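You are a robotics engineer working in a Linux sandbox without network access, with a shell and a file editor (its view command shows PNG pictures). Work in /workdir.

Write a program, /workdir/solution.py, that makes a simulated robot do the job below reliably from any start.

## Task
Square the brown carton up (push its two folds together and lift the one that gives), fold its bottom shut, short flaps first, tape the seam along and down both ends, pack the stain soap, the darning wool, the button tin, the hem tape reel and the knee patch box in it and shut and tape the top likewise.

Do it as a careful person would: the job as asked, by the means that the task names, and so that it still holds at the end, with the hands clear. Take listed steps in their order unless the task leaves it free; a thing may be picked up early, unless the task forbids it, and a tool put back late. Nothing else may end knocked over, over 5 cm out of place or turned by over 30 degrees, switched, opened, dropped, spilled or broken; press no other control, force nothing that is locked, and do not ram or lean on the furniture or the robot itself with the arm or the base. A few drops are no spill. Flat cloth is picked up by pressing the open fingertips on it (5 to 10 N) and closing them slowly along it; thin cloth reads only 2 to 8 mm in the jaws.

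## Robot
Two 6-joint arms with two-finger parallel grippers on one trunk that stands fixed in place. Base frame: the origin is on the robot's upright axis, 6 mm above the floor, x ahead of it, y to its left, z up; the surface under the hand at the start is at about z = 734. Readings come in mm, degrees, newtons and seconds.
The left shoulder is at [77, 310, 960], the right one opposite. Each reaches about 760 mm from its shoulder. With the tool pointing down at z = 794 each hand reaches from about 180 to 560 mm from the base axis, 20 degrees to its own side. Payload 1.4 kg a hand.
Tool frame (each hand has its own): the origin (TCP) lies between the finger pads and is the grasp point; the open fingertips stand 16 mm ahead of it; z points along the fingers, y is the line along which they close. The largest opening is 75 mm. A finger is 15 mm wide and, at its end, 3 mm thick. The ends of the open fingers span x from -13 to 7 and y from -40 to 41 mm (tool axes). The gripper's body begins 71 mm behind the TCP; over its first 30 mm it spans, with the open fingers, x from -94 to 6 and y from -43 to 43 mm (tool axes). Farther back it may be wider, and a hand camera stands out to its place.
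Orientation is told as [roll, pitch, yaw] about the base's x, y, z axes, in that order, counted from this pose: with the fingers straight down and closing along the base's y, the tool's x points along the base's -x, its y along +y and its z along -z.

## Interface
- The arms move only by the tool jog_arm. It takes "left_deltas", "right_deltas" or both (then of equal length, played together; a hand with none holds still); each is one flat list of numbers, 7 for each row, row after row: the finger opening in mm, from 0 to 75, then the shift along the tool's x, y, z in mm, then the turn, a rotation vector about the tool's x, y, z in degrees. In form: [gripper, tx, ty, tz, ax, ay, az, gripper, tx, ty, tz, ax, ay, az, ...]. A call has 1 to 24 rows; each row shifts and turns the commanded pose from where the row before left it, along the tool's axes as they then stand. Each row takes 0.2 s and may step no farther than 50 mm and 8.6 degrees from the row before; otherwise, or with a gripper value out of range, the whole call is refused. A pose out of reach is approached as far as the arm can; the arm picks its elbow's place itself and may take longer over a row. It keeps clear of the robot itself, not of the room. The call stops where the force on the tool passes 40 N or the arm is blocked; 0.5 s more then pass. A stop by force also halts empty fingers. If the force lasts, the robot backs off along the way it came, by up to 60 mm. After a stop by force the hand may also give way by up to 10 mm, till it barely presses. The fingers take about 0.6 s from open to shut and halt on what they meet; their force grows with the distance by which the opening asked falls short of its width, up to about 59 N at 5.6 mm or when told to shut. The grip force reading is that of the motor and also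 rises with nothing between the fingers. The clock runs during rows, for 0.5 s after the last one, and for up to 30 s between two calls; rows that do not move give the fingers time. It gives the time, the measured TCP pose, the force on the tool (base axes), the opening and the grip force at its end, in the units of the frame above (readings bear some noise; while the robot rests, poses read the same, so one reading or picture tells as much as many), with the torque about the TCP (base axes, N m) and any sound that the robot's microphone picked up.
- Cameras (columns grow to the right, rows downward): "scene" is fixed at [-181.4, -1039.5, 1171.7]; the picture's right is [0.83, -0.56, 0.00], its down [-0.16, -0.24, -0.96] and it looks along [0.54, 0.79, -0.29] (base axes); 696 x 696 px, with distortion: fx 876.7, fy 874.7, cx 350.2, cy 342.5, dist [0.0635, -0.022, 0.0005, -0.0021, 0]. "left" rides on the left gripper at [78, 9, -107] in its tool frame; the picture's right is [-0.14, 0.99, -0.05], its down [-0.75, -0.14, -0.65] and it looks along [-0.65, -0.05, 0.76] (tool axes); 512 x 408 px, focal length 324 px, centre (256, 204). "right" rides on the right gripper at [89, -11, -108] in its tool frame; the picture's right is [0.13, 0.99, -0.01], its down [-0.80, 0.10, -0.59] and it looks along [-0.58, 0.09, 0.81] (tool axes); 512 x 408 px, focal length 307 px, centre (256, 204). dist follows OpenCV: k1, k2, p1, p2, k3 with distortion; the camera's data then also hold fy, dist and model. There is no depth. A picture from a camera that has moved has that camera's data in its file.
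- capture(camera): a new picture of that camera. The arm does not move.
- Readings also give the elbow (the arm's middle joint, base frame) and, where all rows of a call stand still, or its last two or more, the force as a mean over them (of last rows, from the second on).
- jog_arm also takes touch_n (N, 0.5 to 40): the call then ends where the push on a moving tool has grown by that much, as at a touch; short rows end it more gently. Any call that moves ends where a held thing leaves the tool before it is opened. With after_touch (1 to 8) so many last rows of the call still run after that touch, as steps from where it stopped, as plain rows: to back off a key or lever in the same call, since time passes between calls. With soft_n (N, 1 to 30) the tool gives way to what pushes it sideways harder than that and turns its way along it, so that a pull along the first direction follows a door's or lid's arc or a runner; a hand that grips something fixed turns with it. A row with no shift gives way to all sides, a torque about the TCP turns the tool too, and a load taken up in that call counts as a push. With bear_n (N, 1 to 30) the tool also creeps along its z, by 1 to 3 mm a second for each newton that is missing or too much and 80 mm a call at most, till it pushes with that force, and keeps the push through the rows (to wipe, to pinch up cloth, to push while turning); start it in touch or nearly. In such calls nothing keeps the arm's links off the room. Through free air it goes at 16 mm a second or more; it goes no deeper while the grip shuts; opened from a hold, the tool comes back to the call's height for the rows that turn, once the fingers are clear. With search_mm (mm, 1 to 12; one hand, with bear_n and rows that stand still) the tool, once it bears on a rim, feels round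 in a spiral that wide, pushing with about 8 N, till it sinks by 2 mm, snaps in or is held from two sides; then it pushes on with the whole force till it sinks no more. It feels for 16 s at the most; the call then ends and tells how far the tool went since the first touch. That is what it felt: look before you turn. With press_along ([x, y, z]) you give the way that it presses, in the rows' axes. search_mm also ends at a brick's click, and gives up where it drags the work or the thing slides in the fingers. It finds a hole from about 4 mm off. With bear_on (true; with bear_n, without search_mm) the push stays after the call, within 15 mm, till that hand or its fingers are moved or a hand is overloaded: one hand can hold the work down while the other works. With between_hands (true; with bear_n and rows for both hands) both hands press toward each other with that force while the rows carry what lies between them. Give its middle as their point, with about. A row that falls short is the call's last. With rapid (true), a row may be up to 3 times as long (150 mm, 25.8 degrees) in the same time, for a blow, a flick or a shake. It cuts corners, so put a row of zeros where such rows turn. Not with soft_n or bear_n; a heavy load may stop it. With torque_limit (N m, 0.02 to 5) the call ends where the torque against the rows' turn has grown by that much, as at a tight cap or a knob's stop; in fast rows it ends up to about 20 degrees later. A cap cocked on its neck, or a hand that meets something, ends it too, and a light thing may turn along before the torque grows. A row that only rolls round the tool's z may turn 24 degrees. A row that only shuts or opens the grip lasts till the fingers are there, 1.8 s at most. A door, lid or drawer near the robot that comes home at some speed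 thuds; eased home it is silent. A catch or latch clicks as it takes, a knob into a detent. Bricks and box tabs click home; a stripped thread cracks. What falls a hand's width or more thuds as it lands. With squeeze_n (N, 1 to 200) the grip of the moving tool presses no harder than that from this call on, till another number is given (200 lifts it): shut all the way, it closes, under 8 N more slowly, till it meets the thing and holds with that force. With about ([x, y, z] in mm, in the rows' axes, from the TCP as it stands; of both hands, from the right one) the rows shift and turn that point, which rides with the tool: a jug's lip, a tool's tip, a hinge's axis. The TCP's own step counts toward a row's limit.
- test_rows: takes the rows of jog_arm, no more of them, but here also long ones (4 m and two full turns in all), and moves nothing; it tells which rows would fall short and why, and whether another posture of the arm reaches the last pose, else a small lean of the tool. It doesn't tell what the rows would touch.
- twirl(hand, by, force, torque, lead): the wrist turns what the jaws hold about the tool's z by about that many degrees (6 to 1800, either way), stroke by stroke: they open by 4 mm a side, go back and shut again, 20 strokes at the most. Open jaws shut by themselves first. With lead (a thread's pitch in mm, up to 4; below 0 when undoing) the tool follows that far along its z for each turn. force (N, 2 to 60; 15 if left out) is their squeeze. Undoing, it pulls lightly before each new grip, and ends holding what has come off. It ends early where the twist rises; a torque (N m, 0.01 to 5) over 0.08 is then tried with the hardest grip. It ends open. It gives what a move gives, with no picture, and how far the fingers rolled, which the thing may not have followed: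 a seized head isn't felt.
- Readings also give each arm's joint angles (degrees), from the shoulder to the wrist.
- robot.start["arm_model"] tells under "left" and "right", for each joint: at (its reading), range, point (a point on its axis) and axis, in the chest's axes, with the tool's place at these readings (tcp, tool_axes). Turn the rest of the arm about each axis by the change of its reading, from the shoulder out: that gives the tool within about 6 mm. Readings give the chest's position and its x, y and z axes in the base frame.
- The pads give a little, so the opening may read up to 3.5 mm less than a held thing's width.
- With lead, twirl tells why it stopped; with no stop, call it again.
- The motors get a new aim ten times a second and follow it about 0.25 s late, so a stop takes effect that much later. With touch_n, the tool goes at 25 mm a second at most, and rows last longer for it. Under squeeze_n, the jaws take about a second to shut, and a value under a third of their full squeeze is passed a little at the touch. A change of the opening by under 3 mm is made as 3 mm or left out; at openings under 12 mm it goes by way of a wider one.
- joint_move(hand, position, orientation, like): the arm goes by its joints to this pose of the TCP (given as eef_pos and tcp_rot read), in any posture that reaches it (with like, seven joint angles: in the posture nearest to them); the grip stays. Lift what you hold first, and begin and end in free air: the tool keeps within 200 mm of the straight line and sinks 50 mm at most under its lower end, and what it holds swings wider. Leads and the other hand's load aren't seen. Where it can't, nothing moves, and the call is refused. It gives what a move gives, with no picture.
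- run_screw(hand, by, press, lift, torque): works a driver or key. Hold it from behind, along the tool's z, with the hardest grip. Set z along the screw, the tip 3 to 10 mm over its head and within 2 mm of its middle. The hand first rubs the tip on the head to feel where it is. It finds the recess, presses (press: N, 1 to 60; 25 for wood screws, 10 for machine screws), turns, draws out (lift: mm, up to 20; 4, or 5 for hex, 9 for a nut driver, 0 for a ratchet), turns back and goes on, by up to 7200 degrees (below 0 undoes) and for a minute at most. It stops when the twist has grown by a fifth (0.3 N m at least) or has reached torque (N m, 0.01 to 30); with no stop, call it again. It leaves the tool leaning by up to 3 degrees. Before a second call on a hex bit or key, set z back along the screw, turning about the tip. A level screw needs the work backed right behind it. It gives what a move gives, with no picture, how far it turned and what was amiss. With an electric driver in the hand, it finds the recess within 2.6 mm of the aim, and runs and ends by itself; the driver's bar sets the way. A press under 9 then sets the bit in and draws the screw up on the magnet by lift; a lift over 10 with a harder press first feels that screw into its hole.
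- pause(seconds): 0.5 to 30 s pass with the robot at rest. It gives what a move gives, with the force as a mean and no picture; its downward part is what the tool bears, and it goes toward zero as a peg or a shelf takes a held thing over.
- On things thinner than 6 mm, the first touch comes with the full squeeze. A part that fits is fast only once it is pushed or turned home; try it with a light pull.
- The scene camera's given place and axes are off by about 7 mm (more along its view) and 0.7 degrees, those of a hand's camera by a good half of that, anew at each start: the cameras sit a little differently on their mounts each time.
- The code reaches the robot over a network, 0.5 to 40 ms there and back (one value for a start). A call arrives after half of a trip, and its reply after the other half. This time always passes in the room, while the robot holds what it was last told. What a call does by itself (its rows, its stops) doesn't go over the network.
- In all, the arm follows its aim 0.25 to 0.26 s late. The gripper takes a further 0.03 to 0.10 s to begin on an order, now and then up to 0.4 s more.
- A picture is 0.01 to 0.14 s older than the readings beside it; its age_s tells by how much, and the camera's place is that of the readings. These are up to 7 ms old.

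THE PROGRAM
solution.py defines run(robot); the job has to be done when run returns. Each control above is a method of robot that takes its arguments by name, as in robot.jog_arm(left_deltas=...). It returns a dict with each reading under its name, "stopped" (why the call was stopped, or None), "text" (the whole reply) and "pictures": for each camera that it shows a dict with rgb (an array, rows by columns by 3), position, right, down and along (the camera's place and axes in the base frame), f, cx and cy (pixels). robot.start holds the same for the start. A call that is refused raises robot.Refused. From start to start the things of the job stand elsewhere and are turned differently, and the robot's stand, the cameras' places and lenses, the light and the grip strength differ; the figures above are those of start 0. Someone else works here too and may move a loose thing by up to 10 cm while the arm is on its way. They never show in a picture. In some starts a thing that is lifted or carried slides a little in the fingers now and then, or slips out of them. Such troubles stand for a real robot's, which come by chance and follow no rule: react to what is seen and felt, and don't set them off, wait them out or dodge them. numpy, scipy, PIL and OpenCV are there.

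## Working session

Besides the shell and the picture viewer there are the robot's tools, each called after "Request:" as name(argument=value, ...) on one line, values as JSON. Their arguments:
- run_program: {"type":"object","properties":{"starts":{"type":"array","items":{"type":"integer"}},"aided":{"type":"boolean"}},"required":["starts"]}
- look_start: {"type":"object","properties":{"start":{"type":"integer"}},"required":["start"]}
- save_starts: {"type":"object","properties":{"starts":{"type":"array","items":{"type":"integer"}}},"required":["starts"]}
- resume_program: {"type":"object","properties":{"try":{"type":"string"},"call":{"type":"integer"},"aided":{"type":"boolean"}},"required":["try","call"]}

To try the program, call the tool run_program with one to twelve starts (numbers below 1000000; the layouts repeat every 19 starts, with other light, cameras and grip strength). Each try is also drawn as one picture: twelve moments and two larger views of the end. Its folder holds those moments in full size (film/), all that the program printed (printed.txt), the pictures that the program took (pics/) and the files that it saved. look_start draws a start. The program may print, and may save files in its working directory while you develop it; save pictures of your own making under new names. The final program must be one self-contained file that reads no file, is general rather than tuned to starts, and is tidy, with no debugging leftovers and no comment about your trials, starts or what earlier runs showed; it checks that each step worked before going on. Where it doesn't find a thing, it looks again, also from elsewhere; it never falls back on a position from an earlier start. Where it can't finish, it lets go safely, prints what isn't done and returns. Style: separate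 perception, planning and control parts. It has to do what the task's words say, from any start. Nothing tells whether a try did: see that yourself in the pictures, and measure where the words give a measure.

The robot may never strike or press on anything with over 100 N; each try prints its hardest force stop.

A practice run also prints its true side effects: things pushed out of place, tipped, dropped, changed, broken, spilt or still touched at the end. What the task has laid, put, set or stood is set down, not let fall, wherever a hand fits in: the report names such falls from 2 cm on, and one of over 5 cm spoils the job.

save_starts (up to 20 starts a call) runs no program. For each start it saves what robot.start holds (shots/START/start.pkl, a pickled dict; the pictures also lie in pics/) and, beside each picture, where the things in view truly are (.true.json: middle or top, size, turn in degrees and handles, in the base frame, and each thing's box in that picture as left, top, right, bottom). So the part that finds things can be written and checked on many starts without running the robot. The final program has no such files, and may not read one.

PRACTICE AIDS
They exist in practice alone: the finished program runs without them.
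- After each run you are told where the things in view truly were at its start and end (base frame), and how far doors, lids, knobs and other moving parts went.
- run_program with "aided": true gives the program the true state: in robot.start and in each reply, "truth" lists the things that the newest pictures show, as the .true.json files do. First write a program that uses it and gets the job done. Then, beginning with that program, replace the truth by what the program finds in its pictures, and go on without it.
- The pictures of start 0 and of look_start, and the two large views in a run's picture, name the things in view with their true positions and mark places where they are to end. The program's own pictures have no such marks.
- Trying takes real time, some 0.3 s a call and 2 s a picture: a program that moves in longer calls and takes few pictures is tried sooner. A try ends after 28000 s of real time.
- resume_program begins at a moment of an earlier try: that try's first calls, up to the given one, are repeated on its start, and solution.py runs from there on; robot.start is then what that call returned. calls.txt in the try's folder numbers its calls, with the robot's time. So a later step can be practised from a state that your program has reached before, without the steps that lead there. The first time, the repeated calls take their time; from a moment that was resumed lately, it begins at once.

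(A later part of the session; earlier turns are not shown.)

Request:
run_program(starts=[118,119,120,121,122,123,124,125], aided=true)

```text
start 118: the program ran to its end; ended at 1927 s after 916 calls; force stops 0; side effects: none; picture: runs/077_start118/film.png
truly, at the start (base frame, mm): brown carton middle [520.0, -47.0, 750.0], turned -99.0 degrees; stain soap middle [547.0, 156.0, 768.0], turned -47.0 degrees; brown carton inside top [476.0, -40.0, 827.0], turned -99.0 degrees; darning wool middle [445.0, 144.0, 774.0], turned 94.0 degrees; button tin middle [357.0, 157.0, 768.0], turned 121.0 degrees; hem tape reel middle [463.0, 224.0, 768.0], turned -5.0 degrees; knee patch box middle [381.0, 236.0, 765.0], turned -175.0 degrees; brown carton back bottom flap middle [409.0, -181.0, 759.0], turned to 0.0 degrees (shut 90.0, open 0.0); brown carton front bottom flap middle [433.0, -33.0, 750.0], turned to 0.0 degrees (shut 90.0, open 0.0); brown carton left bottom flap middle [442.0, 1.0, 756.0], turned to 0.0 degrees (shut 90.0, open 0.0); brown carton right bottom flap middle [407.0, -216.0, 752.0], turned to -0.0 degrees (shut 90.0, open 0.0); brown carton back wall middle [496.0, -195.0, 759.0], turned to 178.0 degrees (shut 90.0, open 0.0); brown carton left wall middle [526.0, -12.0, 756.0], turned to 2.0 degrees (shut 90.0, open 0.0); goods board middle [451.0, 185.0, 751.0], turned -96.0 degrees; brown carton back top flap middle [584.0, -209.0, 759.0], turned to 0.0 degrees (shut 90.0, open 0.0); brown carton front top flap middle [608.0, -62.0, 750.0], turned to 0.0 degrees (shut 90.0, open 0.0)
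truly, at the end (base frame, mm): brown carton middle [476.0, -97.0, 800.0], turned 0.0 degrees; brown carton left top flap middle [406.0, -173.0, 847.0], turned to 90.0 degrees (shut 90.0, open 0.0); brown carton back top flap middle [483.0, -213.0, 851.0], turned to 90.3 degrees (shut 90.0, open 0.0); brown carton left wall middle [368.0, -175.0, 800.0], turned to 87.8 degrees (shut 90.0, open 0.0); brown carton back wall middle [483.0, -251.0, 800.0], turned to 92.2 degrees (shut 90.0, open 0.0); goods board middle [451.0, 185.0, 751.0], turned -96.0 degrees; brown carton front top flap middle [477.0, -135.0, 851.0], turned to 90.3 degrees (shut 90.0, open 0.0); brown carton right top flap middle [553.0, -175.0, 847.0], turned to 90.7 degrees (shut 90.0, open 0.0); red tape gun middle [553.0, -468.0, 777.0], turned 33.0 degrees
truly, parts that move: brown carton back bottom flap turns from 90 (shut) to 0 (open) degrees: 0 at the start, -11.1 to 90.4 on the way, 90 at the end; brown carton front bottom flap turns from 90 (shut) to 0 (open) degrees: 0 at the start, -3.3 to 90.4 on the way, 90 at the end; brown carton left bottom flap turns from 90 (shut) to 0 (open) degrees: 0 at the start, 0 to 151.9 on the way, 89.7 at the end; brown carton right bottom flap turns from 90 (shut) to 0 (open) degrees: -0 at the start, -0 to 150.5 on the way, 89.7 at the end; brown carton back wall turns from 90 (shut) to 0 (open) degrees: 178 at the start, 45 to 178 on the way, 92.2 at the end; brown carton left wall turns from 90 (shut) to 0 (open) degrees: 2 at the start, 2 to 135 on the way, 87.8 at the end; brown carton back top flap turns from 90 (shut) to 0 (open) degrees: 0 at the start, -4.7 to 90.4 on the way, 90.3 at the end; brown carton front top flap turns from 90 (shut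) to 0 (open) degrees: 0 at the start, -1.5 to 90.4 on the way, 90.3 at the end
904 The carton is packed and sealed.

start 119: the program ran to its end; ended at 2065 s after 1001 calls; force stops 0; side effects: none; picture: runs/077_start119/film.png
truly, at the start (base frame, mm): stain soap middle [377.0, 186.0, 753.0], turned 97.0 degrees; brown carton inside top [424.0, -112.0, 812.0], turned -97.0 degrees; darning wool middle [451.0, 122.0, 759.0], turned -119.0 degrees; button tin middle [349.0, 96.0, 753.0], turned 165.0 degrees; hem tape reel middle [455.0, 202.0, 753.0], turned -130.0 degrees; knee patch box middle [558.0, 150.0, 750.0], turned 85.0 degrees; brown carton front bottom flap middle [380.0, -107.0, 735.0], turned to 0.0 degrees (shut 90.0, open 0.0); brown carton back bottom flap middle [361.0, -255.0, 744.0], turned to 0.0 degrees (shut 90.0, open 0.0); brown carton left bottom flap middle [389.0, -72.0, 741.0], turned to 0.0 degrees (shut 90.0, open 0.0); brown carton right bottom flap middle [360.0, -291.0, 738.0], turned to -0.0 degrees (shut 90.0, open 0.0); brown carton back wall middle [449.0, -267.0, 744.0], turned to 178.0 degrees (shut 90.0, open 0.0); brown carton left wall middle [473.0, -83.0, 741.0], turned to 2.0 degrees (shut 90.0, open 0.0); brown carton right wall middle [444.0, -302.0, 738.0], turned to 2.0 degrees (shut 90.0, open 0.0); brown carton front top flap middle [556.0, -130.0, 735.0], turned to 0.0 degrees (shut 90.0, open 0.0); brown carton back top flap middle [537.0, -278.0, 744.0], turned to 0.0 degrees (shut 90.0, open 0.0); brown carton left top flap middle [557.0, -94.0, 741.0], turned to 0.0 degrees (shut 90.0, open 0.0)
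truly, at the end (base frame, mm): brown carton middle [474.0, -81.0, 786.0], turned 4.0 degrees; brown carton left top flap middle [405.0, -163.0, 830.0], turned to 93.1 degrees (shut 90.0, open 0.0); brown carton back top flap middle [482.0, -197.0, 836.0], turned to 90.5 degrees (shut 90.0, open 0.0); brown carton left wall middle [367.0, -166.0, 786.0], turned to 90.0 degrees (shut 90.0, open 0.0); brown carton back wall middle [484.0, -235.0, 786.0], turned to 90.0 degrees (shut 90.0, open 0.0); red tape gun middle [494.0, -503.0, 762.0], turned 8.0 degrees; brown carton front top flap middle [476.0, -119.0, 836.0], turned to 90.5 degrees (shut 90.0, open 0.0); goods board middle [458.0, 139.0, 736.0], turned -90.0 degrees; brown carton right top flap middle [553.0, -153.0, 830.0], turned to 93.2 degrees (shut 90.0, open 0.0); brown carton back bottom flap middle [482.0, -197.0, 735.0], turned to 90.0 degrees (shut 90.0, open 0.0)
truly, parts that move: brown carton front bottom flap turns from 90 (shut) to 0 (open) degrees: 0 at the start, -2.2 to 90.7 on the way, 90 at the end; brown carton back bottom flap turns from 90 (shut) to 0 (open) degrees: 0 at the start, -9.6 to 90.7 on the way, 90 at the end; brown carton left bottom flap turns from 90 (shut) to 0 (open) degrees: 0 at the start, 0 to 151.9 on the way, 89.7 at the end; brown carton right bottom flap turns from 90 (shut) to 0 (open) degrees: -0 at the start, -0 to 151 on the way, 89.7 at the end; brown carton back wall turns from 90 (shut) to 0 (open) degrees: 178 at the start, 45 to 178 on the way, 90 at the end; brown carton left wall turns from 90 (shut) to 0 (open) degrees: 2 at the start, 2 to 135 on the way, 90 at the end; brown carton right wall turns from 90 (shut) to 0 (open) degrees: 2 at the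 start, 2 to 135 on the way, 90 at the end; brown carton front top flap turns from 90 (shut) to 0 (open) degrees: 0 at the start, -1.7 to 90.6 on the way, 90.5 at the end
688 Setback: the hem tape reel met something on its way down.
989 The carton is packed and sealed.

start 120: the program ran to its end; ended at 1884 s after 890 calls; force stops 0; side effects: none; picture: runs/077_start120/film.png
truly, at the start (base frame, mm): stain soap middle [485.0, 163.0, 770.0], turned 95.0 degrees; brown carton inside top [443.0, -62.0, 828.0], turned -84.0 degrees; darning wool middle [353.0, 201.0, 776.0], turned 70.0 degrees; button tin middle [368.0, 126.0, 769.0], turned 10.0 degrees; hem tape reel middle [458.0, 237.0, 770.0], turned -122.0 degrees; knee patch box middle [535.0, 250.0, 767.0], turned -31.0 degrees; brown carton front bottom flap middle [399.0, -67.0, 752.0], turned to 0.0 degrees (shut 90.0, open 0.0); brown carton left bottom flap middle [400.0, -31.0, 758.0], turned to 0.0 degrees (shut 90.0, open 0.0); brown carton back bottom flap middle [415.0, -216.0, 761.0], turned to 0.0 degrees (shut 90.0, open 0.0); brown carton left wall middle [484.0, -23.0, 758.0], turned to 2.0 degrees (shut 90.0, open 0.0); brown carton right bottom flap middle [422.0, -250.0, 754.0], turned to -0.0 degrees (shut 90.0, open 0.0); brown carton back wall middle [503.0, -207.0, 761.0], turned to 178.0 degrees (shut 90.0, open 0.0); brown carton right wall middle [507.0, -242.0, 754.0], turned to 2.0 degrees (shut 90.0, open 0.0); brown carton left top flap middle [568.0, -14.0, 758.0], turned to 0.0 degrees (shut 90.0, open 0.0); brown carton front top flap middle [576.0, -48.0, 752.0], turned to 0.0 degrees (shut 90.0, open 0.0); brown carton back top flap middle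 [591.0, -197.0, 761.0], turned to 0.0 degrees (shut 90.0, open 0.0)
truly, at the end (base frame, mm): brown carton middle [478.0, -117.0, 802.0], turned -1.0 degrees; brown carton left top flap middle [406.0, -191.0, 849.0], turned to 90.0 degrees (shut 90.0, open 0.0); brown carton back top flap middle [483.0, -232.0, 853.0], turned to 90.3 degrees (shut 90.0, open 0.0); brown carton left wall middle [368.0, -192.0, 802.0], turned to 87.5 degrees (shut 90.0, open 0.0); brown carton back wall middle [482.0, -271.0, 802.0], turned to 92.5 degrees (shut 90.0, open 0.0); brown carton front top flap middle [477.0, -155.0, 853.0], turned to 90.3 degrees (shut 90.0, open 0.0); goods board middle [458.0, 196.0, 753.0], turned -65.0 degrees; brown carton right top flap middle [554.0, -197.0, 849.0], turned to 90.1 degrees (shut 90.0, open 0.0); brown carton back bottom flap middle [483.0, -232.0, 752.0], turned to 90.0 degrees (shut 90.0, open 0.0); red tape gun middle [566.0, -450.0, 779.0], turned 10.0 degrees
truly, parts that move: brown carton front bottom flap turns from 90 (shut) to 0 (open) degrees: 0 at the start, -3.7 to 90.4 on the way, 90 at the end; brown carton left bottom flap turns from 90 (shut) to 0 (open) degrees: 0 at the start, 0 to 153 on the way, 89.7 at the end; brown carton back bottom flap turns from 90 (shut) to 0 (open) degrees: 0 at the start, -10.3 to 90.4 on the way, 90 at the end; brown carton left wall turns from 90 (shut) to 0 (open) degrees: 2 at the start, 2 to 135 on the way, 87.5 at the end; brown carton right bottom flap turns from 90 (shut) to 0 (open) degrees: -0 at the start, -0 to 150.7 on the way, 89.7 at the end; brown carton back wall turns from 90 (shut) to 0 (open) degrees: 178 at the start, 45 to 178 on the way, 92.5 at the end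; brown carton right wall turns from 90 (shut) to 0 (open) degrees: 2 at the start, 2 to 135 on the way, 87.5 at the end; brown carton left top flap turns from 90 (shut) to 0 (open) degrees: 0 at the start, -1.3 to 146.4 on the way, 90 at the end
878 The carton is packed and sealed.

start 121: the program ran to its end; ended at 454 s after 194 calls; force stops 0; side effects: none; picture: runs/077_start121/film.png
truly, at the start (base frame, mm): brown carton middle [497.0, -123.0, 736.0], turned -88.0 degrees; stain soap middle [374.0, 167.0, 754.0], turned 13.0 degrees; brown carton inside top [452.0, -125.0, 813.0], turned -88.0 degrees; darning wool middle [472.0, 114.0, 760.0], turned 96.0 degrees; button tin middle [396.0, 86.0, 754.0], turned 166.0 degrees; hem tape reel middle [459.0, 180.0, 754.0], turned -138.0 degrees; knee patch box middle [573.0, 154.0, 751.0], turned 73.0 degrees; brown carton front bottom flap middle [408.0, -126.0, 736.0], turned to 0.0 degrees (shut 90.0, open 0.0); brown carton left bottom flap middle [411.0, -91.0, 742.0], turned to 0.0 degrees (shut 90.0, open 0.0); brown carton back bottom flap middle [413.0, -276.0, 745.0], turned to 0.0 degrees (shut 90.0, open 0.0); brown carton left wall middle [495.0, -88.0, 742.0], turned to 2.0 degrees (shut 90.0, open 0.0); brown carton back wall middle [502.0, -273.0, 745.0], turned to 178.0 degrees (shut 90.0, open 0.0); brown carton left top flap middle [580.0, -85.0, 742.0], turned to 0.0 degrees (shut 90.0, open 0.0); brown carton front top flap middle [585.0, -120.0, 736.0], turned to 0.0 degrees (shut 90.0, open 0.0); brown carton back top flap middle [590.0, -270.0, 745.0], turned to 0.0 degrees (shut 90.0, open 0.0); goods board middle [474.0, 135.0, 737.0], turned -74.0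 degrees
truly, at the end (base frame, mm): brown carton middle [497.0, -123.0, 736.0], turned -88.0 degrees; stain soap middle [374.0, 167.0, 754.0], turned 13.0 degrees; brown carton inside top [452.0, -125.0, 813.0], turned -88.0 degrees; darning wool middle [472.0, 114.0, 760.0], turned 96.0 degrees; button tin middle [396.0, 86.0, 754.0], turned 166.0 degrees; hem tape reel middle [459.0, 180.0, 754.0], turned -138.0 degrees; knee patch box middle [573.0, 154.0, 751.0], turned 73.0 degrees; brown carton right bottom flap middle [418.0, -311.0, 739.0], turned to -0.0 degrees (shut 90.0, open 0.0); brown carton back bottom flap middle [413.0, -276.0, 745.0], turned to 0.0 degrees (shut 90.0, open 0.0); brown carton back wall middle [502.0, -273.0, 745.0], turned to 178.0 degrees (shut 90.0, open 0.0); red tape gun middle [508.0, -522.0, 763.0], turned -21.0 degrees; goods board middle [474.0, 135.0, 737.0], turned -74.0 degrees
truly, parts that move: brown carton front bottom flap turns from 90 (shut) to 0 (open) degrees: 0 at the start, 0 to 0 on the way, 0 at the end; brown carton left bottom flap turns from 90 (shut) to 0 (open) degrees: 0 at the start, 0 to 0 on the way, 0 at the end; brown carton back bottom flap turns from 90 (shut) to 0 (open) degrees: 0 at the start, 0 to 0 on the way, 0 at the end; brown carton left wall turns from 90 (shut) to 0 (open) degrees: 2 at the start, 2 to 2 on the way, 2 at the end; brown carton back wall turns from 90 (shut) to 0 (open) degrees: 178 at the start, 178 to 178 on the way, 178 at the end; brown carton left top flap turns from 90 (shut) to 0 (open) degrees: 0 at the start, 0 to 0 on the way, 0 at the end; brown carton front top flap turns from 90 (shut) to 0 (open) degrees: 0 at the start, 0 to 0 on the way, 0 at the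 end; brown carton back top flap turns from 90 (shut) to 0 (open) degrees: 0 at the start, 0 to 0 on the way, 0 at the end
192 Not done: find the things, square the carton up, fold the bottom shut, tape the bottom, turn the carton over, pack the goods, fold the top shut, tape the top (the things of the job were not found).
Traceback (most recent call last):
  File "/workdir/dev/lab.py", line 139, in run
    if last: exec(open('/workdir/dev/'+last).read(),dict(vars(sol),b=bench,P=P))
             ~~~~^^^^^^^^^^^^^^^^^^^^^^^^^^^^^^^^^^^^^^^^^^^^^^^^^^^^^^^^^^^^^^^
  File "<string>", line 2, in <module>
AttributeError: 'NoneType' object has no attribute 'carton'

start 122: the program ran to its end; ended at 1804 s after 879 calls; force stops 0; side effects: none; picture: runs/077_start122/film.png
truly, at the start (base frame, mm): stain soap middle [537.0, 215.0, 754.0], turned 165.0 degrees; brown carton inside top [482.0, -49.0, 813.0], turned -95.0 degrees; darning wool middle [366.0, 217.0, 760.0], turned 38.0 degrees; button tin middle [345.0, 134.0, 754.0], turned 156.0 degrees; hem tape reel middle [439.0, 232.0, 754.0], turned -178.0 degrees; knee patch box middle [473.0, 146.0, 751.0], turned 3.0 degrees; brown carton back bottom flap middle [424.0, -194.0, 745.0], turned to 0.0 degrees (shut 90.0, open 0.0); goods board middle [450.0, 188.0, 737.0], turned -80.0 degrees; brown carton front bottom flap middle [438.0, -44.0, 736.0], turned to 0.0 degrees (shut 90.0, open 0.0); brown carton right bottom flap middle [424.0, -229.0, 739.0], turned to -0.0 degrees (shut 90.0, open 0.0); brown carton left bottom flap middle [445.0, -10.0, 743.0], turned to 0.0 degrees (shut 90.0, open 0.0); brown carton back wall middle [512.0, -202.0, 745.0], turned to 178.0 degrees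 (shut 90.0, open 0.0); brown carton right wall middle [509.0, -237.0, 739.0], turned to 2.0 degrees (shut 90.0, open 0.0); brown carton left wall middle [529.0, -18.0, 743.0], turned to 2.0 degrees (shut 90.0, open 0.0); brown carton back top flap middle [601.0, -210.0, 745.0], turned to 0.0 degrees (shut 90.0, open 0.0); brown carton right top flap middle [594.0, -245.0, 739.0], turned to -0.0 degrees (shut 90.0, open 0.0)
truly, at the end (base frame, mm): brown carton middle [469.0, -73.0, 787.0], turned 5.0 degrees; brown carton left top flap middle [404.0, -154.0, 834.0], turned to 90.0 degrees (shut 90.0, open 0.0); brown carton back top flap middle [484.0, -187.0, 837.0], turned to 90.3 degrees (shut 90.0, open 0.0); brown carton left wall middle [366.0, -158.0, 787.0], turned to 87.9 degrees (shut 90.0, open 0.0); goods board middle [450.0, 188.0, 737.0], turned -80.0 degrees; brown carton back wall middle [487.0, -225.0, 787.0], turned to 92.1 degrees (shut 90.0, open 0.0); brown carton front top flap middle [472.0, -111.0, 837.0], turned to 90.3 degrees (shut 90.0, open 0.0); brown carton right top flap middle [551.0, -144.0, 834.0], turned to 90.0 degrees (shut 90.0, open 0.0)
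truly, parts that move: brown carton back bottom flap turns from 90 (shut) to 0 (open) degrees: 0 at the start, -11.1 to 90.4 on the way, 90 at the end; brown carton front bottom flap turns from 90 (shut) to 0 (open) degrees: 0 at the start, -2.1 to 90.4 on the way, 90 at the end; brown carton right bottom flap turns from 90 (shut) to 0 (open) degrees: -0 at the start, -0.6 to 150 on the way, 89.7 at the end; brown carton left bottom flap turns from 90 (shut) to 0 (open) degrees: 0 at the start, 0 to 151.6 on the way, 89.7 at the end; brown carton back wall turns from 90 (shut) to 0 (open) degrees: 178 at the start, 45 to 178 on the way, 92.1 at the end; brown carton right wall turns from 90 (shut) to 0 (open) degrees: 2 at the start, 2 to 135 on the way, 87.9 at the end; brown carton left wall turns from 90 (shut) to 0 (open) degrees: 2 at the start, 2 to 135 on the way, 87.9 at the end; brown carton back top flap turns from 90 (shut) to 0 (open) degrees: 0 at the start, -3.3 to 90.3 on the way, 90.3 at the end
867 The carton is packed and sealed.

start 123: the program ran to its end; ended at 1608 s after 778 calls; force stops 0; side effects: none; picture: runs/077_start123/film.png
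truly, at the start (base frame, mm): stain soap middle [585.0, 63.0, 759.0], turned -68.0 degrees; brown carton inside top [444.0, -167.0, 817.0], turned -89.0 degrees; darning wool middle [485.0, 57.0, 765.0], turned 61.0 degrees; button tin middle [385.0, 93.0, 758.0], turned 161.0 degrees; hem tape reel middle [525.0, 137.0, 759.0], turned 171.0 degrees; knee patch box middle [403.0, 161.0, 756.0], turned 139.0 degrees; brown carton front bottom flap middle [399.0, -168.0, 740.0], turned to 0.0 degrees (shut 90.0, open 0.0); brown carton left bottom flap middle [403.0, -133.0, 747.0], turned to 0.0 degrees (shut 90.0, open 0.0); brown carton back bottom flap middle [403.0, -318.0, 749.0], turned to 0.0 degrees (shut 90.0, open 0.0); brown carton left wall middle [488.0, -131.0, 747.0], turned to 2.0 degrees (shut 90.0, open 0.0); brown carton right bottom flap middle [407.0, -353.0, 743.0], turned to -0.0 degrees (shut 90.0, open 0.0); brown carton back wall middle [492.0, -316.0, 749.0], turned to 178.0 degrees (shut 90.0, open 0.0); brown carton right wall middle [492.0, -351.0, 743.0], turned to 2.0 degrees (shut 90.0, open 0.0); brown carton left top flap middle [572.0, -129.0, 747.0], turned to 0.0 degrees (shut 90.0, open 0.0); brown carton front top flap middle [577.0, -164.0, 740.0], turned to 0.0 degrees (shut 90.0, open 0.0); brown carton back top flap middle [580.0, -314.0, 749.0], turned to 0.0 degrees (shut 90.0, open 0.0)
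truly, at the end (base frame, mm): brown carton middle [513.0, -184.0, 791.0], turned -87.0 degrees; stain soap middle [469.0, -144.0, 760.0], turned 10.0 degrees; button tin middle [400.0, -176.0, 798.0], turned -48.0 degrees; knee patch box middle [469.0, -180.0, 784.0], turned -88.0 degrees; brown carton back top flap middle [360.0, -199.0, 880.0], turned to -1.0 degrees (shut 90.0, open 0.0); brown carton right top flap middle [440.0, -265.0, 838.0], turned to 89.6 degrees (shut 90.0, open 0.0); brown carton right wall middle [443.0, -303.0, 791.0], turned to 87.6 degrees (shut 90.0, open 0.0); brown carton back wall middle [360.0, -199.0, 791.0], turned to 92.4 degrees (shut 90.0, open 0.0); brown carton front top flap middle [514.0, -184.0, 880.0], turned to -1.3 degrees (shut 90.0, open 0.0); brown carton left top flap middle [434.0, -114.0, 854.0], turned to 64.9 degrees (shut 90.0, open 0.0); brown carton right bottom flap middle [440.0, -265.0, 744.0], turned to 89.7 degrees (shut 90.0, open 0.0); red tape gun middle [504.0, -561.0, 768.0], turned 9.0 degrees
truly, parts that move: brown carton front bottom flap turns from 90 (shut) to 0 (open) degrees: 0 at the start, -3.5 to 90.4 on the way, 90 at the end; brown carton left bottom flap turns from 90 (shut) to 0 (open) degrees: 0 at the start, 0 to 151.1 on the way, 89.7 at the end; brown carton back bottom flap turns from 90 (shut) to 0 (open) degrees: 0 at the start, -14.2 to 90.4 on the way, 90 at the end; brown carton left wall turns from 90 (shut) to 0 (open) degrees: 2 at the start, 2 to 135 on the way, 87.6 at the end; brown carton right bottom flap turns from 90 (shut) to 0 (open) degrees: -0 at the start, -0 to 148.9 on the way, 89.7 at the end; brown carton back wall turns from 90 (shut) to 0 (open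) degrees: 178 at the start, 45 to 178 on the way, 92.4 at the end; brown carton right wall turns from 90 (shut) to 0 (open) degrees: 2 at the start, 2 to 135 on the way, 87.6 at the end; brown carton left top flap turns from 90 (shut) to 0 (open) degrees: 0 at the start, 0 to 108.9 on the way, 64.9 at the end
776 Not done: fold the top shut, tape the top (could not crease a short flap).

start 124: the program ran to its end; ended at 1890 s after 904 calls; force stops 0; side effects: none; picture: runs/077_start124/film.png
truly, at the start (base frame, mm): stain soap middle [551.0, 136.0, 760.0], turned 147.0 degrees; brown carton inside top [480.0, -129.0, 818.0], turned -81.0 degrees; darning wool middle [463.0, 81.0, 766.0], turned 104.0 degrees; button tin middle [367.0, 96.0, 759.0], turned -126.0 degrees; hem tape reel middle [470.0, 169.0, 760.0], turned 101.0 degrees; knee patch box middle [354.0, 183.0, 757.0], turned -73.0 degrees; brown carton front bottom flap middle [437.0, -136.0, 742.0], turned to 0.0 degrees (shut 90.0, open 0.0); brown carton left bottom flap middle [435.0, -101.0, 748.0], turned to 0.0 degrees (shut 90.0, open 0.0); brown carton back bottom flap middle [459.0, -284.0, 751.0], turned to 0.0 degrees (shut 90.0, open 0.0); brown carton right bottom flap middle [468.0, -318.0, 744.0], turned to -0.0 degrees (shut 90.0, open 0.0); brown carton left wall middle [519.0, -88.0, 748.0], turned to 2.0 degrees (shut 90.0, open 0.0); brown carton back wall middle [547.0, -271.0, 751.0], turned to 178.0 degrees (shut 90.0, open 0.0); brown carton right wall middle [552.0, -306.0, 744.0], turned to 2.0 degrees (shut 90.0, open 0.0); brown carton left top flap middle [603.0, -75.0, 748.0], turned to 0.0 degrees (shut 90.0, open 0.0); brown carton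 front top flap middle [612.0, -109.0, 742.0], turned to 0.0 degrees (shut 90.0, open 0.0); brown carton back top flap middle [635.0, -258.0, 751.0], turned to 0.0 degrees (shut 90.0, open 0.0)
truly, at the end (base frame, mm): brown carton middle [483.0, -111.0, 792.0], turned -1.0 degrees; brown carton left top flap middle [411.0, -184.0, 839.0], turned to 90.2 degrees (shut 90.0, open 0.0); brown carton back top flap middle [487.0, -226.0, 843.0], turned to 90.3 degrees (shut 90.0, open 0.0); brown carton left wall middle [373.0, -185.0, 792.0], turned to 87.5 degrees (shut 90.0, open 0.0); brown carton back wall middle [486.0, -264.0, 792.0], turned to 92.5 degrees (shut 90.0, open 0.0); brown carton front top flap middle [482.0, -149.0, 843.0], turned to 90.3 degrees (shut 90.0, open 0.0); goods board middle [457.0, 133.0, 743.0], turned -97.0 degrees; brown carton right top flap middle [558.0, -191.0, 838.0], turned to 91.0 degrees (shut 90.0, open 0.0); red tape gun middle [528.0, -533.0, 769.0], turned 1.0 degrees; brown carton back bottom flap middle [487.0, -226.0, 742.0], turned to 90.0 degrees (shut 90.0, open 0.0)
truly, parts that move: brown carton front bottom flap turns from 90 (shut) to 0 (open) degrees: 0 at the start, -2.6 to 90.4 on the way, 90 at the end; brown carton left bottom flap turns from 90 (shut) to 0 (open) degrees: 0 at the start, -1.5 to 154.2 on the way, 89.7 at the end; brown carton back bottom flap turns from 90 (shut) to 0 (open) degrees: 0 at the start, -9.5 to 90.4 on the way, 90 at the end; brown carton right bottom flap turns from 90 (shut) to 0 (open) degrees: -0 at the start, -0 to 151.2 on the way, 89.7 at the end; brown carton left wall turns from 90 (shut) to 0 (open) degrees: 2 at the start, 2 to 135 on the way, 87.5 at the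 end; brown carton back wall turns from 90 (shut) to 0 (open) degrees: 178 at the start, 45 to 178 on the way, 92.5 at the end; brown carton right wall turns from 90 (shut) to 0 (open) degrees: 2 at the start, 2 to 135 on the way, 87.5 at the end; brown carton left top flap turns from 90 (shut) to 0 (open) degrees: 0 at the start, -1.4 to 146.3 on the way, 90.2 at the end
892 The carton is packed and sealed.

start 125: the program ran to its end; ended at 1599 s after 788 calls; force stops 0; side effects: parcel soap is still touched; picture: runs/077_start125/film.png
truly, at the start (base frame, mm): stain soap middle [602.0, 121.0, 763.0], turned 18.0 degrees; brown carton inside top [426.0, -155.0, 822.0], turned -97.0 degrees; darning wool middle [381.0, 121.0, 769.0], turned -23.0 degrees; button tin middle [416.0, 40.0, 763.0], turned 132.0 degrees; hem tape reel middle [458.0, 134.0, 763.0], turned -48.0 degrees; knee patch box middle [514.0, 86.0, 760.0], turned 134.0 degrees; brown carton back bottom flap middle [364.0, -298.0, 754.0], turned to 0.0 degrees (shut 90.0, open 0.0); brown carton front bottom flap middle [382.0, -149.0, 745.0], turned to 0.0 degrees (shut 90.0, open 0.0); brown carton right bottom flap middle [363.0, -334.0, 748.0], turned to -0.0 degrees (shut 90.0, open 0.0); brown carton left bottom flap middle [391.0, -115.0, 752.0], turned to 0.0 degrees (shut 90.0, open 0.0); brown carton back wall middle [452.0, -309.0, 754.0], turned to 178.0 degrees (shut 90.0, open 0.0); brown carton right wall middle [447.0, -344.0, 748.0], turned to 2.0 degrees (shut 90.0, open 0.0); brown carton left wall middle [475.0, -126.0, 752.0], turned to 2.0 degrees (shut 90.0, open 0.0); brown carton back top flap middle [540.0, -320.0, 754.0], turned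 to 0.0 degrees (shut 90.0, open 0.0); brown carton front top flap middle [559.0, -172.0, 745.0], turned to 0.0 degrees (shut 90.0, open 0.0); brown carton right top flap middle [532.0, -355.0, 748.0], turned to -0.0 degrees (shut 90.0, open 0.0)
truly, at the end (base frame, mm): brown carton middle [504.0, -189.0, 796.0], turned -85.0 degrees; stain soap middle [313.0, 319.0, 1079.0], turned -83.0 degrees; darning wool middle [382.0, 126.0, 769.0], turned -24.0 degrees; button tin middle [422.0, 44.0, 763.0], turned 130.0 degrees; hem tape reel middle [459.0, 138.0, 763.0], turned -49.0 degrees; knee patch box middle [514.0, 89.0, 760.0], turned 133.0 degrees; brown carton right top flap middle [438.0, -311.0, 881.0], turned to -0.0 degrees (shut 90.0, open 0.0); brown carton back top flap middle [351.0, -210.0, 885.0], turned to -1.0 degrees (shut 90.0, open 0.0); brown carton right wall middle [438.0, -311.0, 796.0], turned to 87.5 degrees (shut 90.0, open 0.0); brown carton back wall middle [351.0, -209.0, 796.0], turned to 92.5 degrees (shut 90.0, open 0.0); brown carton front top flap middle [503.0, -189.0, 885.0], turned to 0.5 degrees (shut 90.0, open 0.0); red tape gun middle [434.0, -581.0, 772.0], turned -6.0 degrees; brown carton left top flap middle [417.0, -88.0, 881.0], turned to 0.0 degrees (shut 90.0, open 0.0); brown carton back bottom flap middle [389.0, -206.0, 745.0], turned to 90.2 degrees (shut 90.0, open 0.0); goods board middle [487.0, 111.0, 746.0], turned -70.0 degrees; brown carton front bottom flap middle [466.0, -193.0, 745.0], turned to 90.2 degrees (shut 90.0, open 0.0)
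truly, parts that move: brown carton back bottom flap turns from 90 (shut) to 0 (open) degrees: 0 at the start, -9.8 to 90.4 on the way, 90.2 at the end; brown carton front bottom flap turns from 90 (shut) to 0 (open) degrees: 0 at the start, -6.6 to 90.4 on the way, 90.2 at the end; brown carton right bottom flap turns from 90 (shut) to 0 (open) degrees: -0 at the start, -0 to 153 on the way, 89.9 at the end; brown carton left bottom flap turns from 90 (shut) to 0 (open) degrees: 0 at the start, 0 to 153 on the way, 89.9 at the end; brown carton back wall turns from 90 (shut) to 0 (open) degrees: 178 at the start, 45 to 178 on the way, 92.5 at the end; brown carton right wall turns from 90 (shut) to 0 (open) degrees: 2 at the start, 2 to 135 on the way, 87.5 at the end; brown carton left wall turns from 90 (shut) to 0 (open) degrees: 2 at the start, 2 to 135 on the way, 87.5 at the end; brown carton back top flap turns from 90 (shut) to 0 (open) degrees: 0 at the start, -1.5 to 3.1 on the way, -1 at the end
451 Setback: the stain soap met something on its way down.
481 Setback: the stain soap met something on its way down.
511 Setback: the stain soap met something on its way down.
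541 Setback: the stain soap met something on its way down.
571 Setback: the stain soap met something on its way down.
601 Setback: the stain soap met something on its way down.
631 Setback: the stain soap met something on its way down.
653 Setback: the fingers missed the stain soap.
676 Setback: the stain soap met something on its way down.
682 Setback: the left arm cannot reach.
685 Setback: the left arm cannot reach.
688 Setback: the left arm cannot reach.
695 Setback: the stain soap was not found.
701 Setback: the left arm cannot reach.
704 Setback: the left arm cannot reach.
707 Setback: the left arm cannot reach.
714 Setback: the stain soap was not found.
720 Setback: the left arm cannot reach.
723 Setback: the left arm cannot reach.
726 Setback: the left arm cannot reach.
733 Setback: the stain soap was not found.
739 Setback: the left arm cannot reach.
742 Setback: the left arm cannot reach.
745 Setback: the left arm cannot reach.
752 Setback: the stain soap was not found.
759 Setback: the left arm cannot reach.
762 Setback: the left arm cannot reach.
765 Setback: the left arm cannot reach.
772 Setback: the stain soap was not found.
775 Not done: pack the goods, fold the top shut, tape the top (the stain soap is not in the carton).
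779 Setback: the left arm cannot reach.
782 Setback: the left arm cannot reach.
785 Setback: the left arm cannot reach.
```

```bash
cd /workdir; ls; wc src/*.py; cat dev/g dev/use dev/sum dev/build
```

```text
dev
log.txt
old
pics
runs
shots
solution.py
src
start0
view
   173    701   5227 src/00_head.py
   103    798   4995 src/10_arm.py
   192   1087   8332 src/20_things.py
   158    926   7776 src/30_cameras.py
   184   1446  10636 src/35_fitting.py
   146    961   7754 src/40_finding.py
    73    436   3345 src/50_paths.py
   569   3989  28612 src/55_plans.py
   216   1097  10102 src/70_control.py
   184    880   8401 src/75_bench.py
   232   1325  11736 src/80_carton.py
   179    878   8079 src/82_things.py
    95    330   3337 src/90_job.py
  2504  14854 118332 total
#!/bin/bash
# dev/g run start from to [pattern]  compact
/workdir/dev/seg $1 $2 $3 $4 260 | grep -E "${5:-.}" | sed -E 's/ t0 / /; s/ sq(8[5-9]|9[0-5]) / /; s/_the_?//; s/ \([0-9.]+s\)//; s/ sim [0-9]+ real [0-9]+//' | cut -c1-${6:-160}
#!/bin/bash
# dev/use "until='3step', real='all'"   (resume state is found by the hands' places)
printf "import sys; sys.path.insert(0,'/workdir/dev')\nimport lab\ndef run(robot): lab.run(robot,%s)\n" "$1" > /workdir/solution.py
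#!/usr/bin/env python3
# dev/sum RUN [start] [from]: story of runs; finder results with (error vs truth)
import sys,glob,re
import numpy as np
N=lambda s:np.array([float(x) for x in re.findall(r'-?\d+',s)])
for d in sorted(glob.glob('/workdir/runs/%s_start%s'%(sys.argv[1],(sys.argv[2:]+['*'])[0]))):
    print('==',d.split('/')[-1]);L=open(d+'/log.txt').read().split('\n');off=None;o='';fr=int((sys.argv[3:]+[0])[0]);on=not fr
    for i,l in enumerate(L):
        w=l.split();tr=L[i+1].strip()[5:] if i+1<len(L) and L[i+1].startswith('      true') else ''
        if l.startswith('MARK'):
            if not on and int(w[1])>=fr: on=True;o=''
            if w[2]!='step': o+='\n%s %s'%(w[1],w[2].split('_')[0]+('L' if 'long' in l else ''))
        elif l.startswith(('!!','END','Trace','  #')) or 'Error' in l:
            if 'heard: rip' not in l: o+=' {%s}'%l.strip().replace('!! ','').replace('Setback: ','')[-60:]
        elif '== find_carton' in l:
            s=l.split('find_carton ')[1].split(' (')[0];o+=' > '+re.sub(r' t(0|1) ',' ',s)
            if tr and s.lower()=='none': o+=' TRUE '+tr
            elif tr:
                e=N(s)[:10]-N(tr)[:10];e[3]=(e[3]+180)%360-180
                if off is None: off=e[:3].copy();o+=' off%s'%off.astype(int)
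                e[:3]-=off
                if np.abs(e).max()>6: o+=' ERR%s'%e.astype(int)
        elif '== still_there' in l and (w[3]!='True'): o+=' moved?'
        elif re.search('== find_(thing|held|scene)',l) and ('None' in l or 'none' in l): o+=' %s:None'%w[2][5:]
    print(re.sub(' +',' ',o.strip()))
#!/bin/bash
# concatenates src into solution.py (or $1)
cd /workdir; python3 - "$@" <<'P'
import glob,sys
open((sys.argv[1:]+['solution.py'])[0],'w').write('\n\n'.join(open(f).read().strip('\n')+'\n' for f in sorted(glob.glob('src/*.py'))))
P
```

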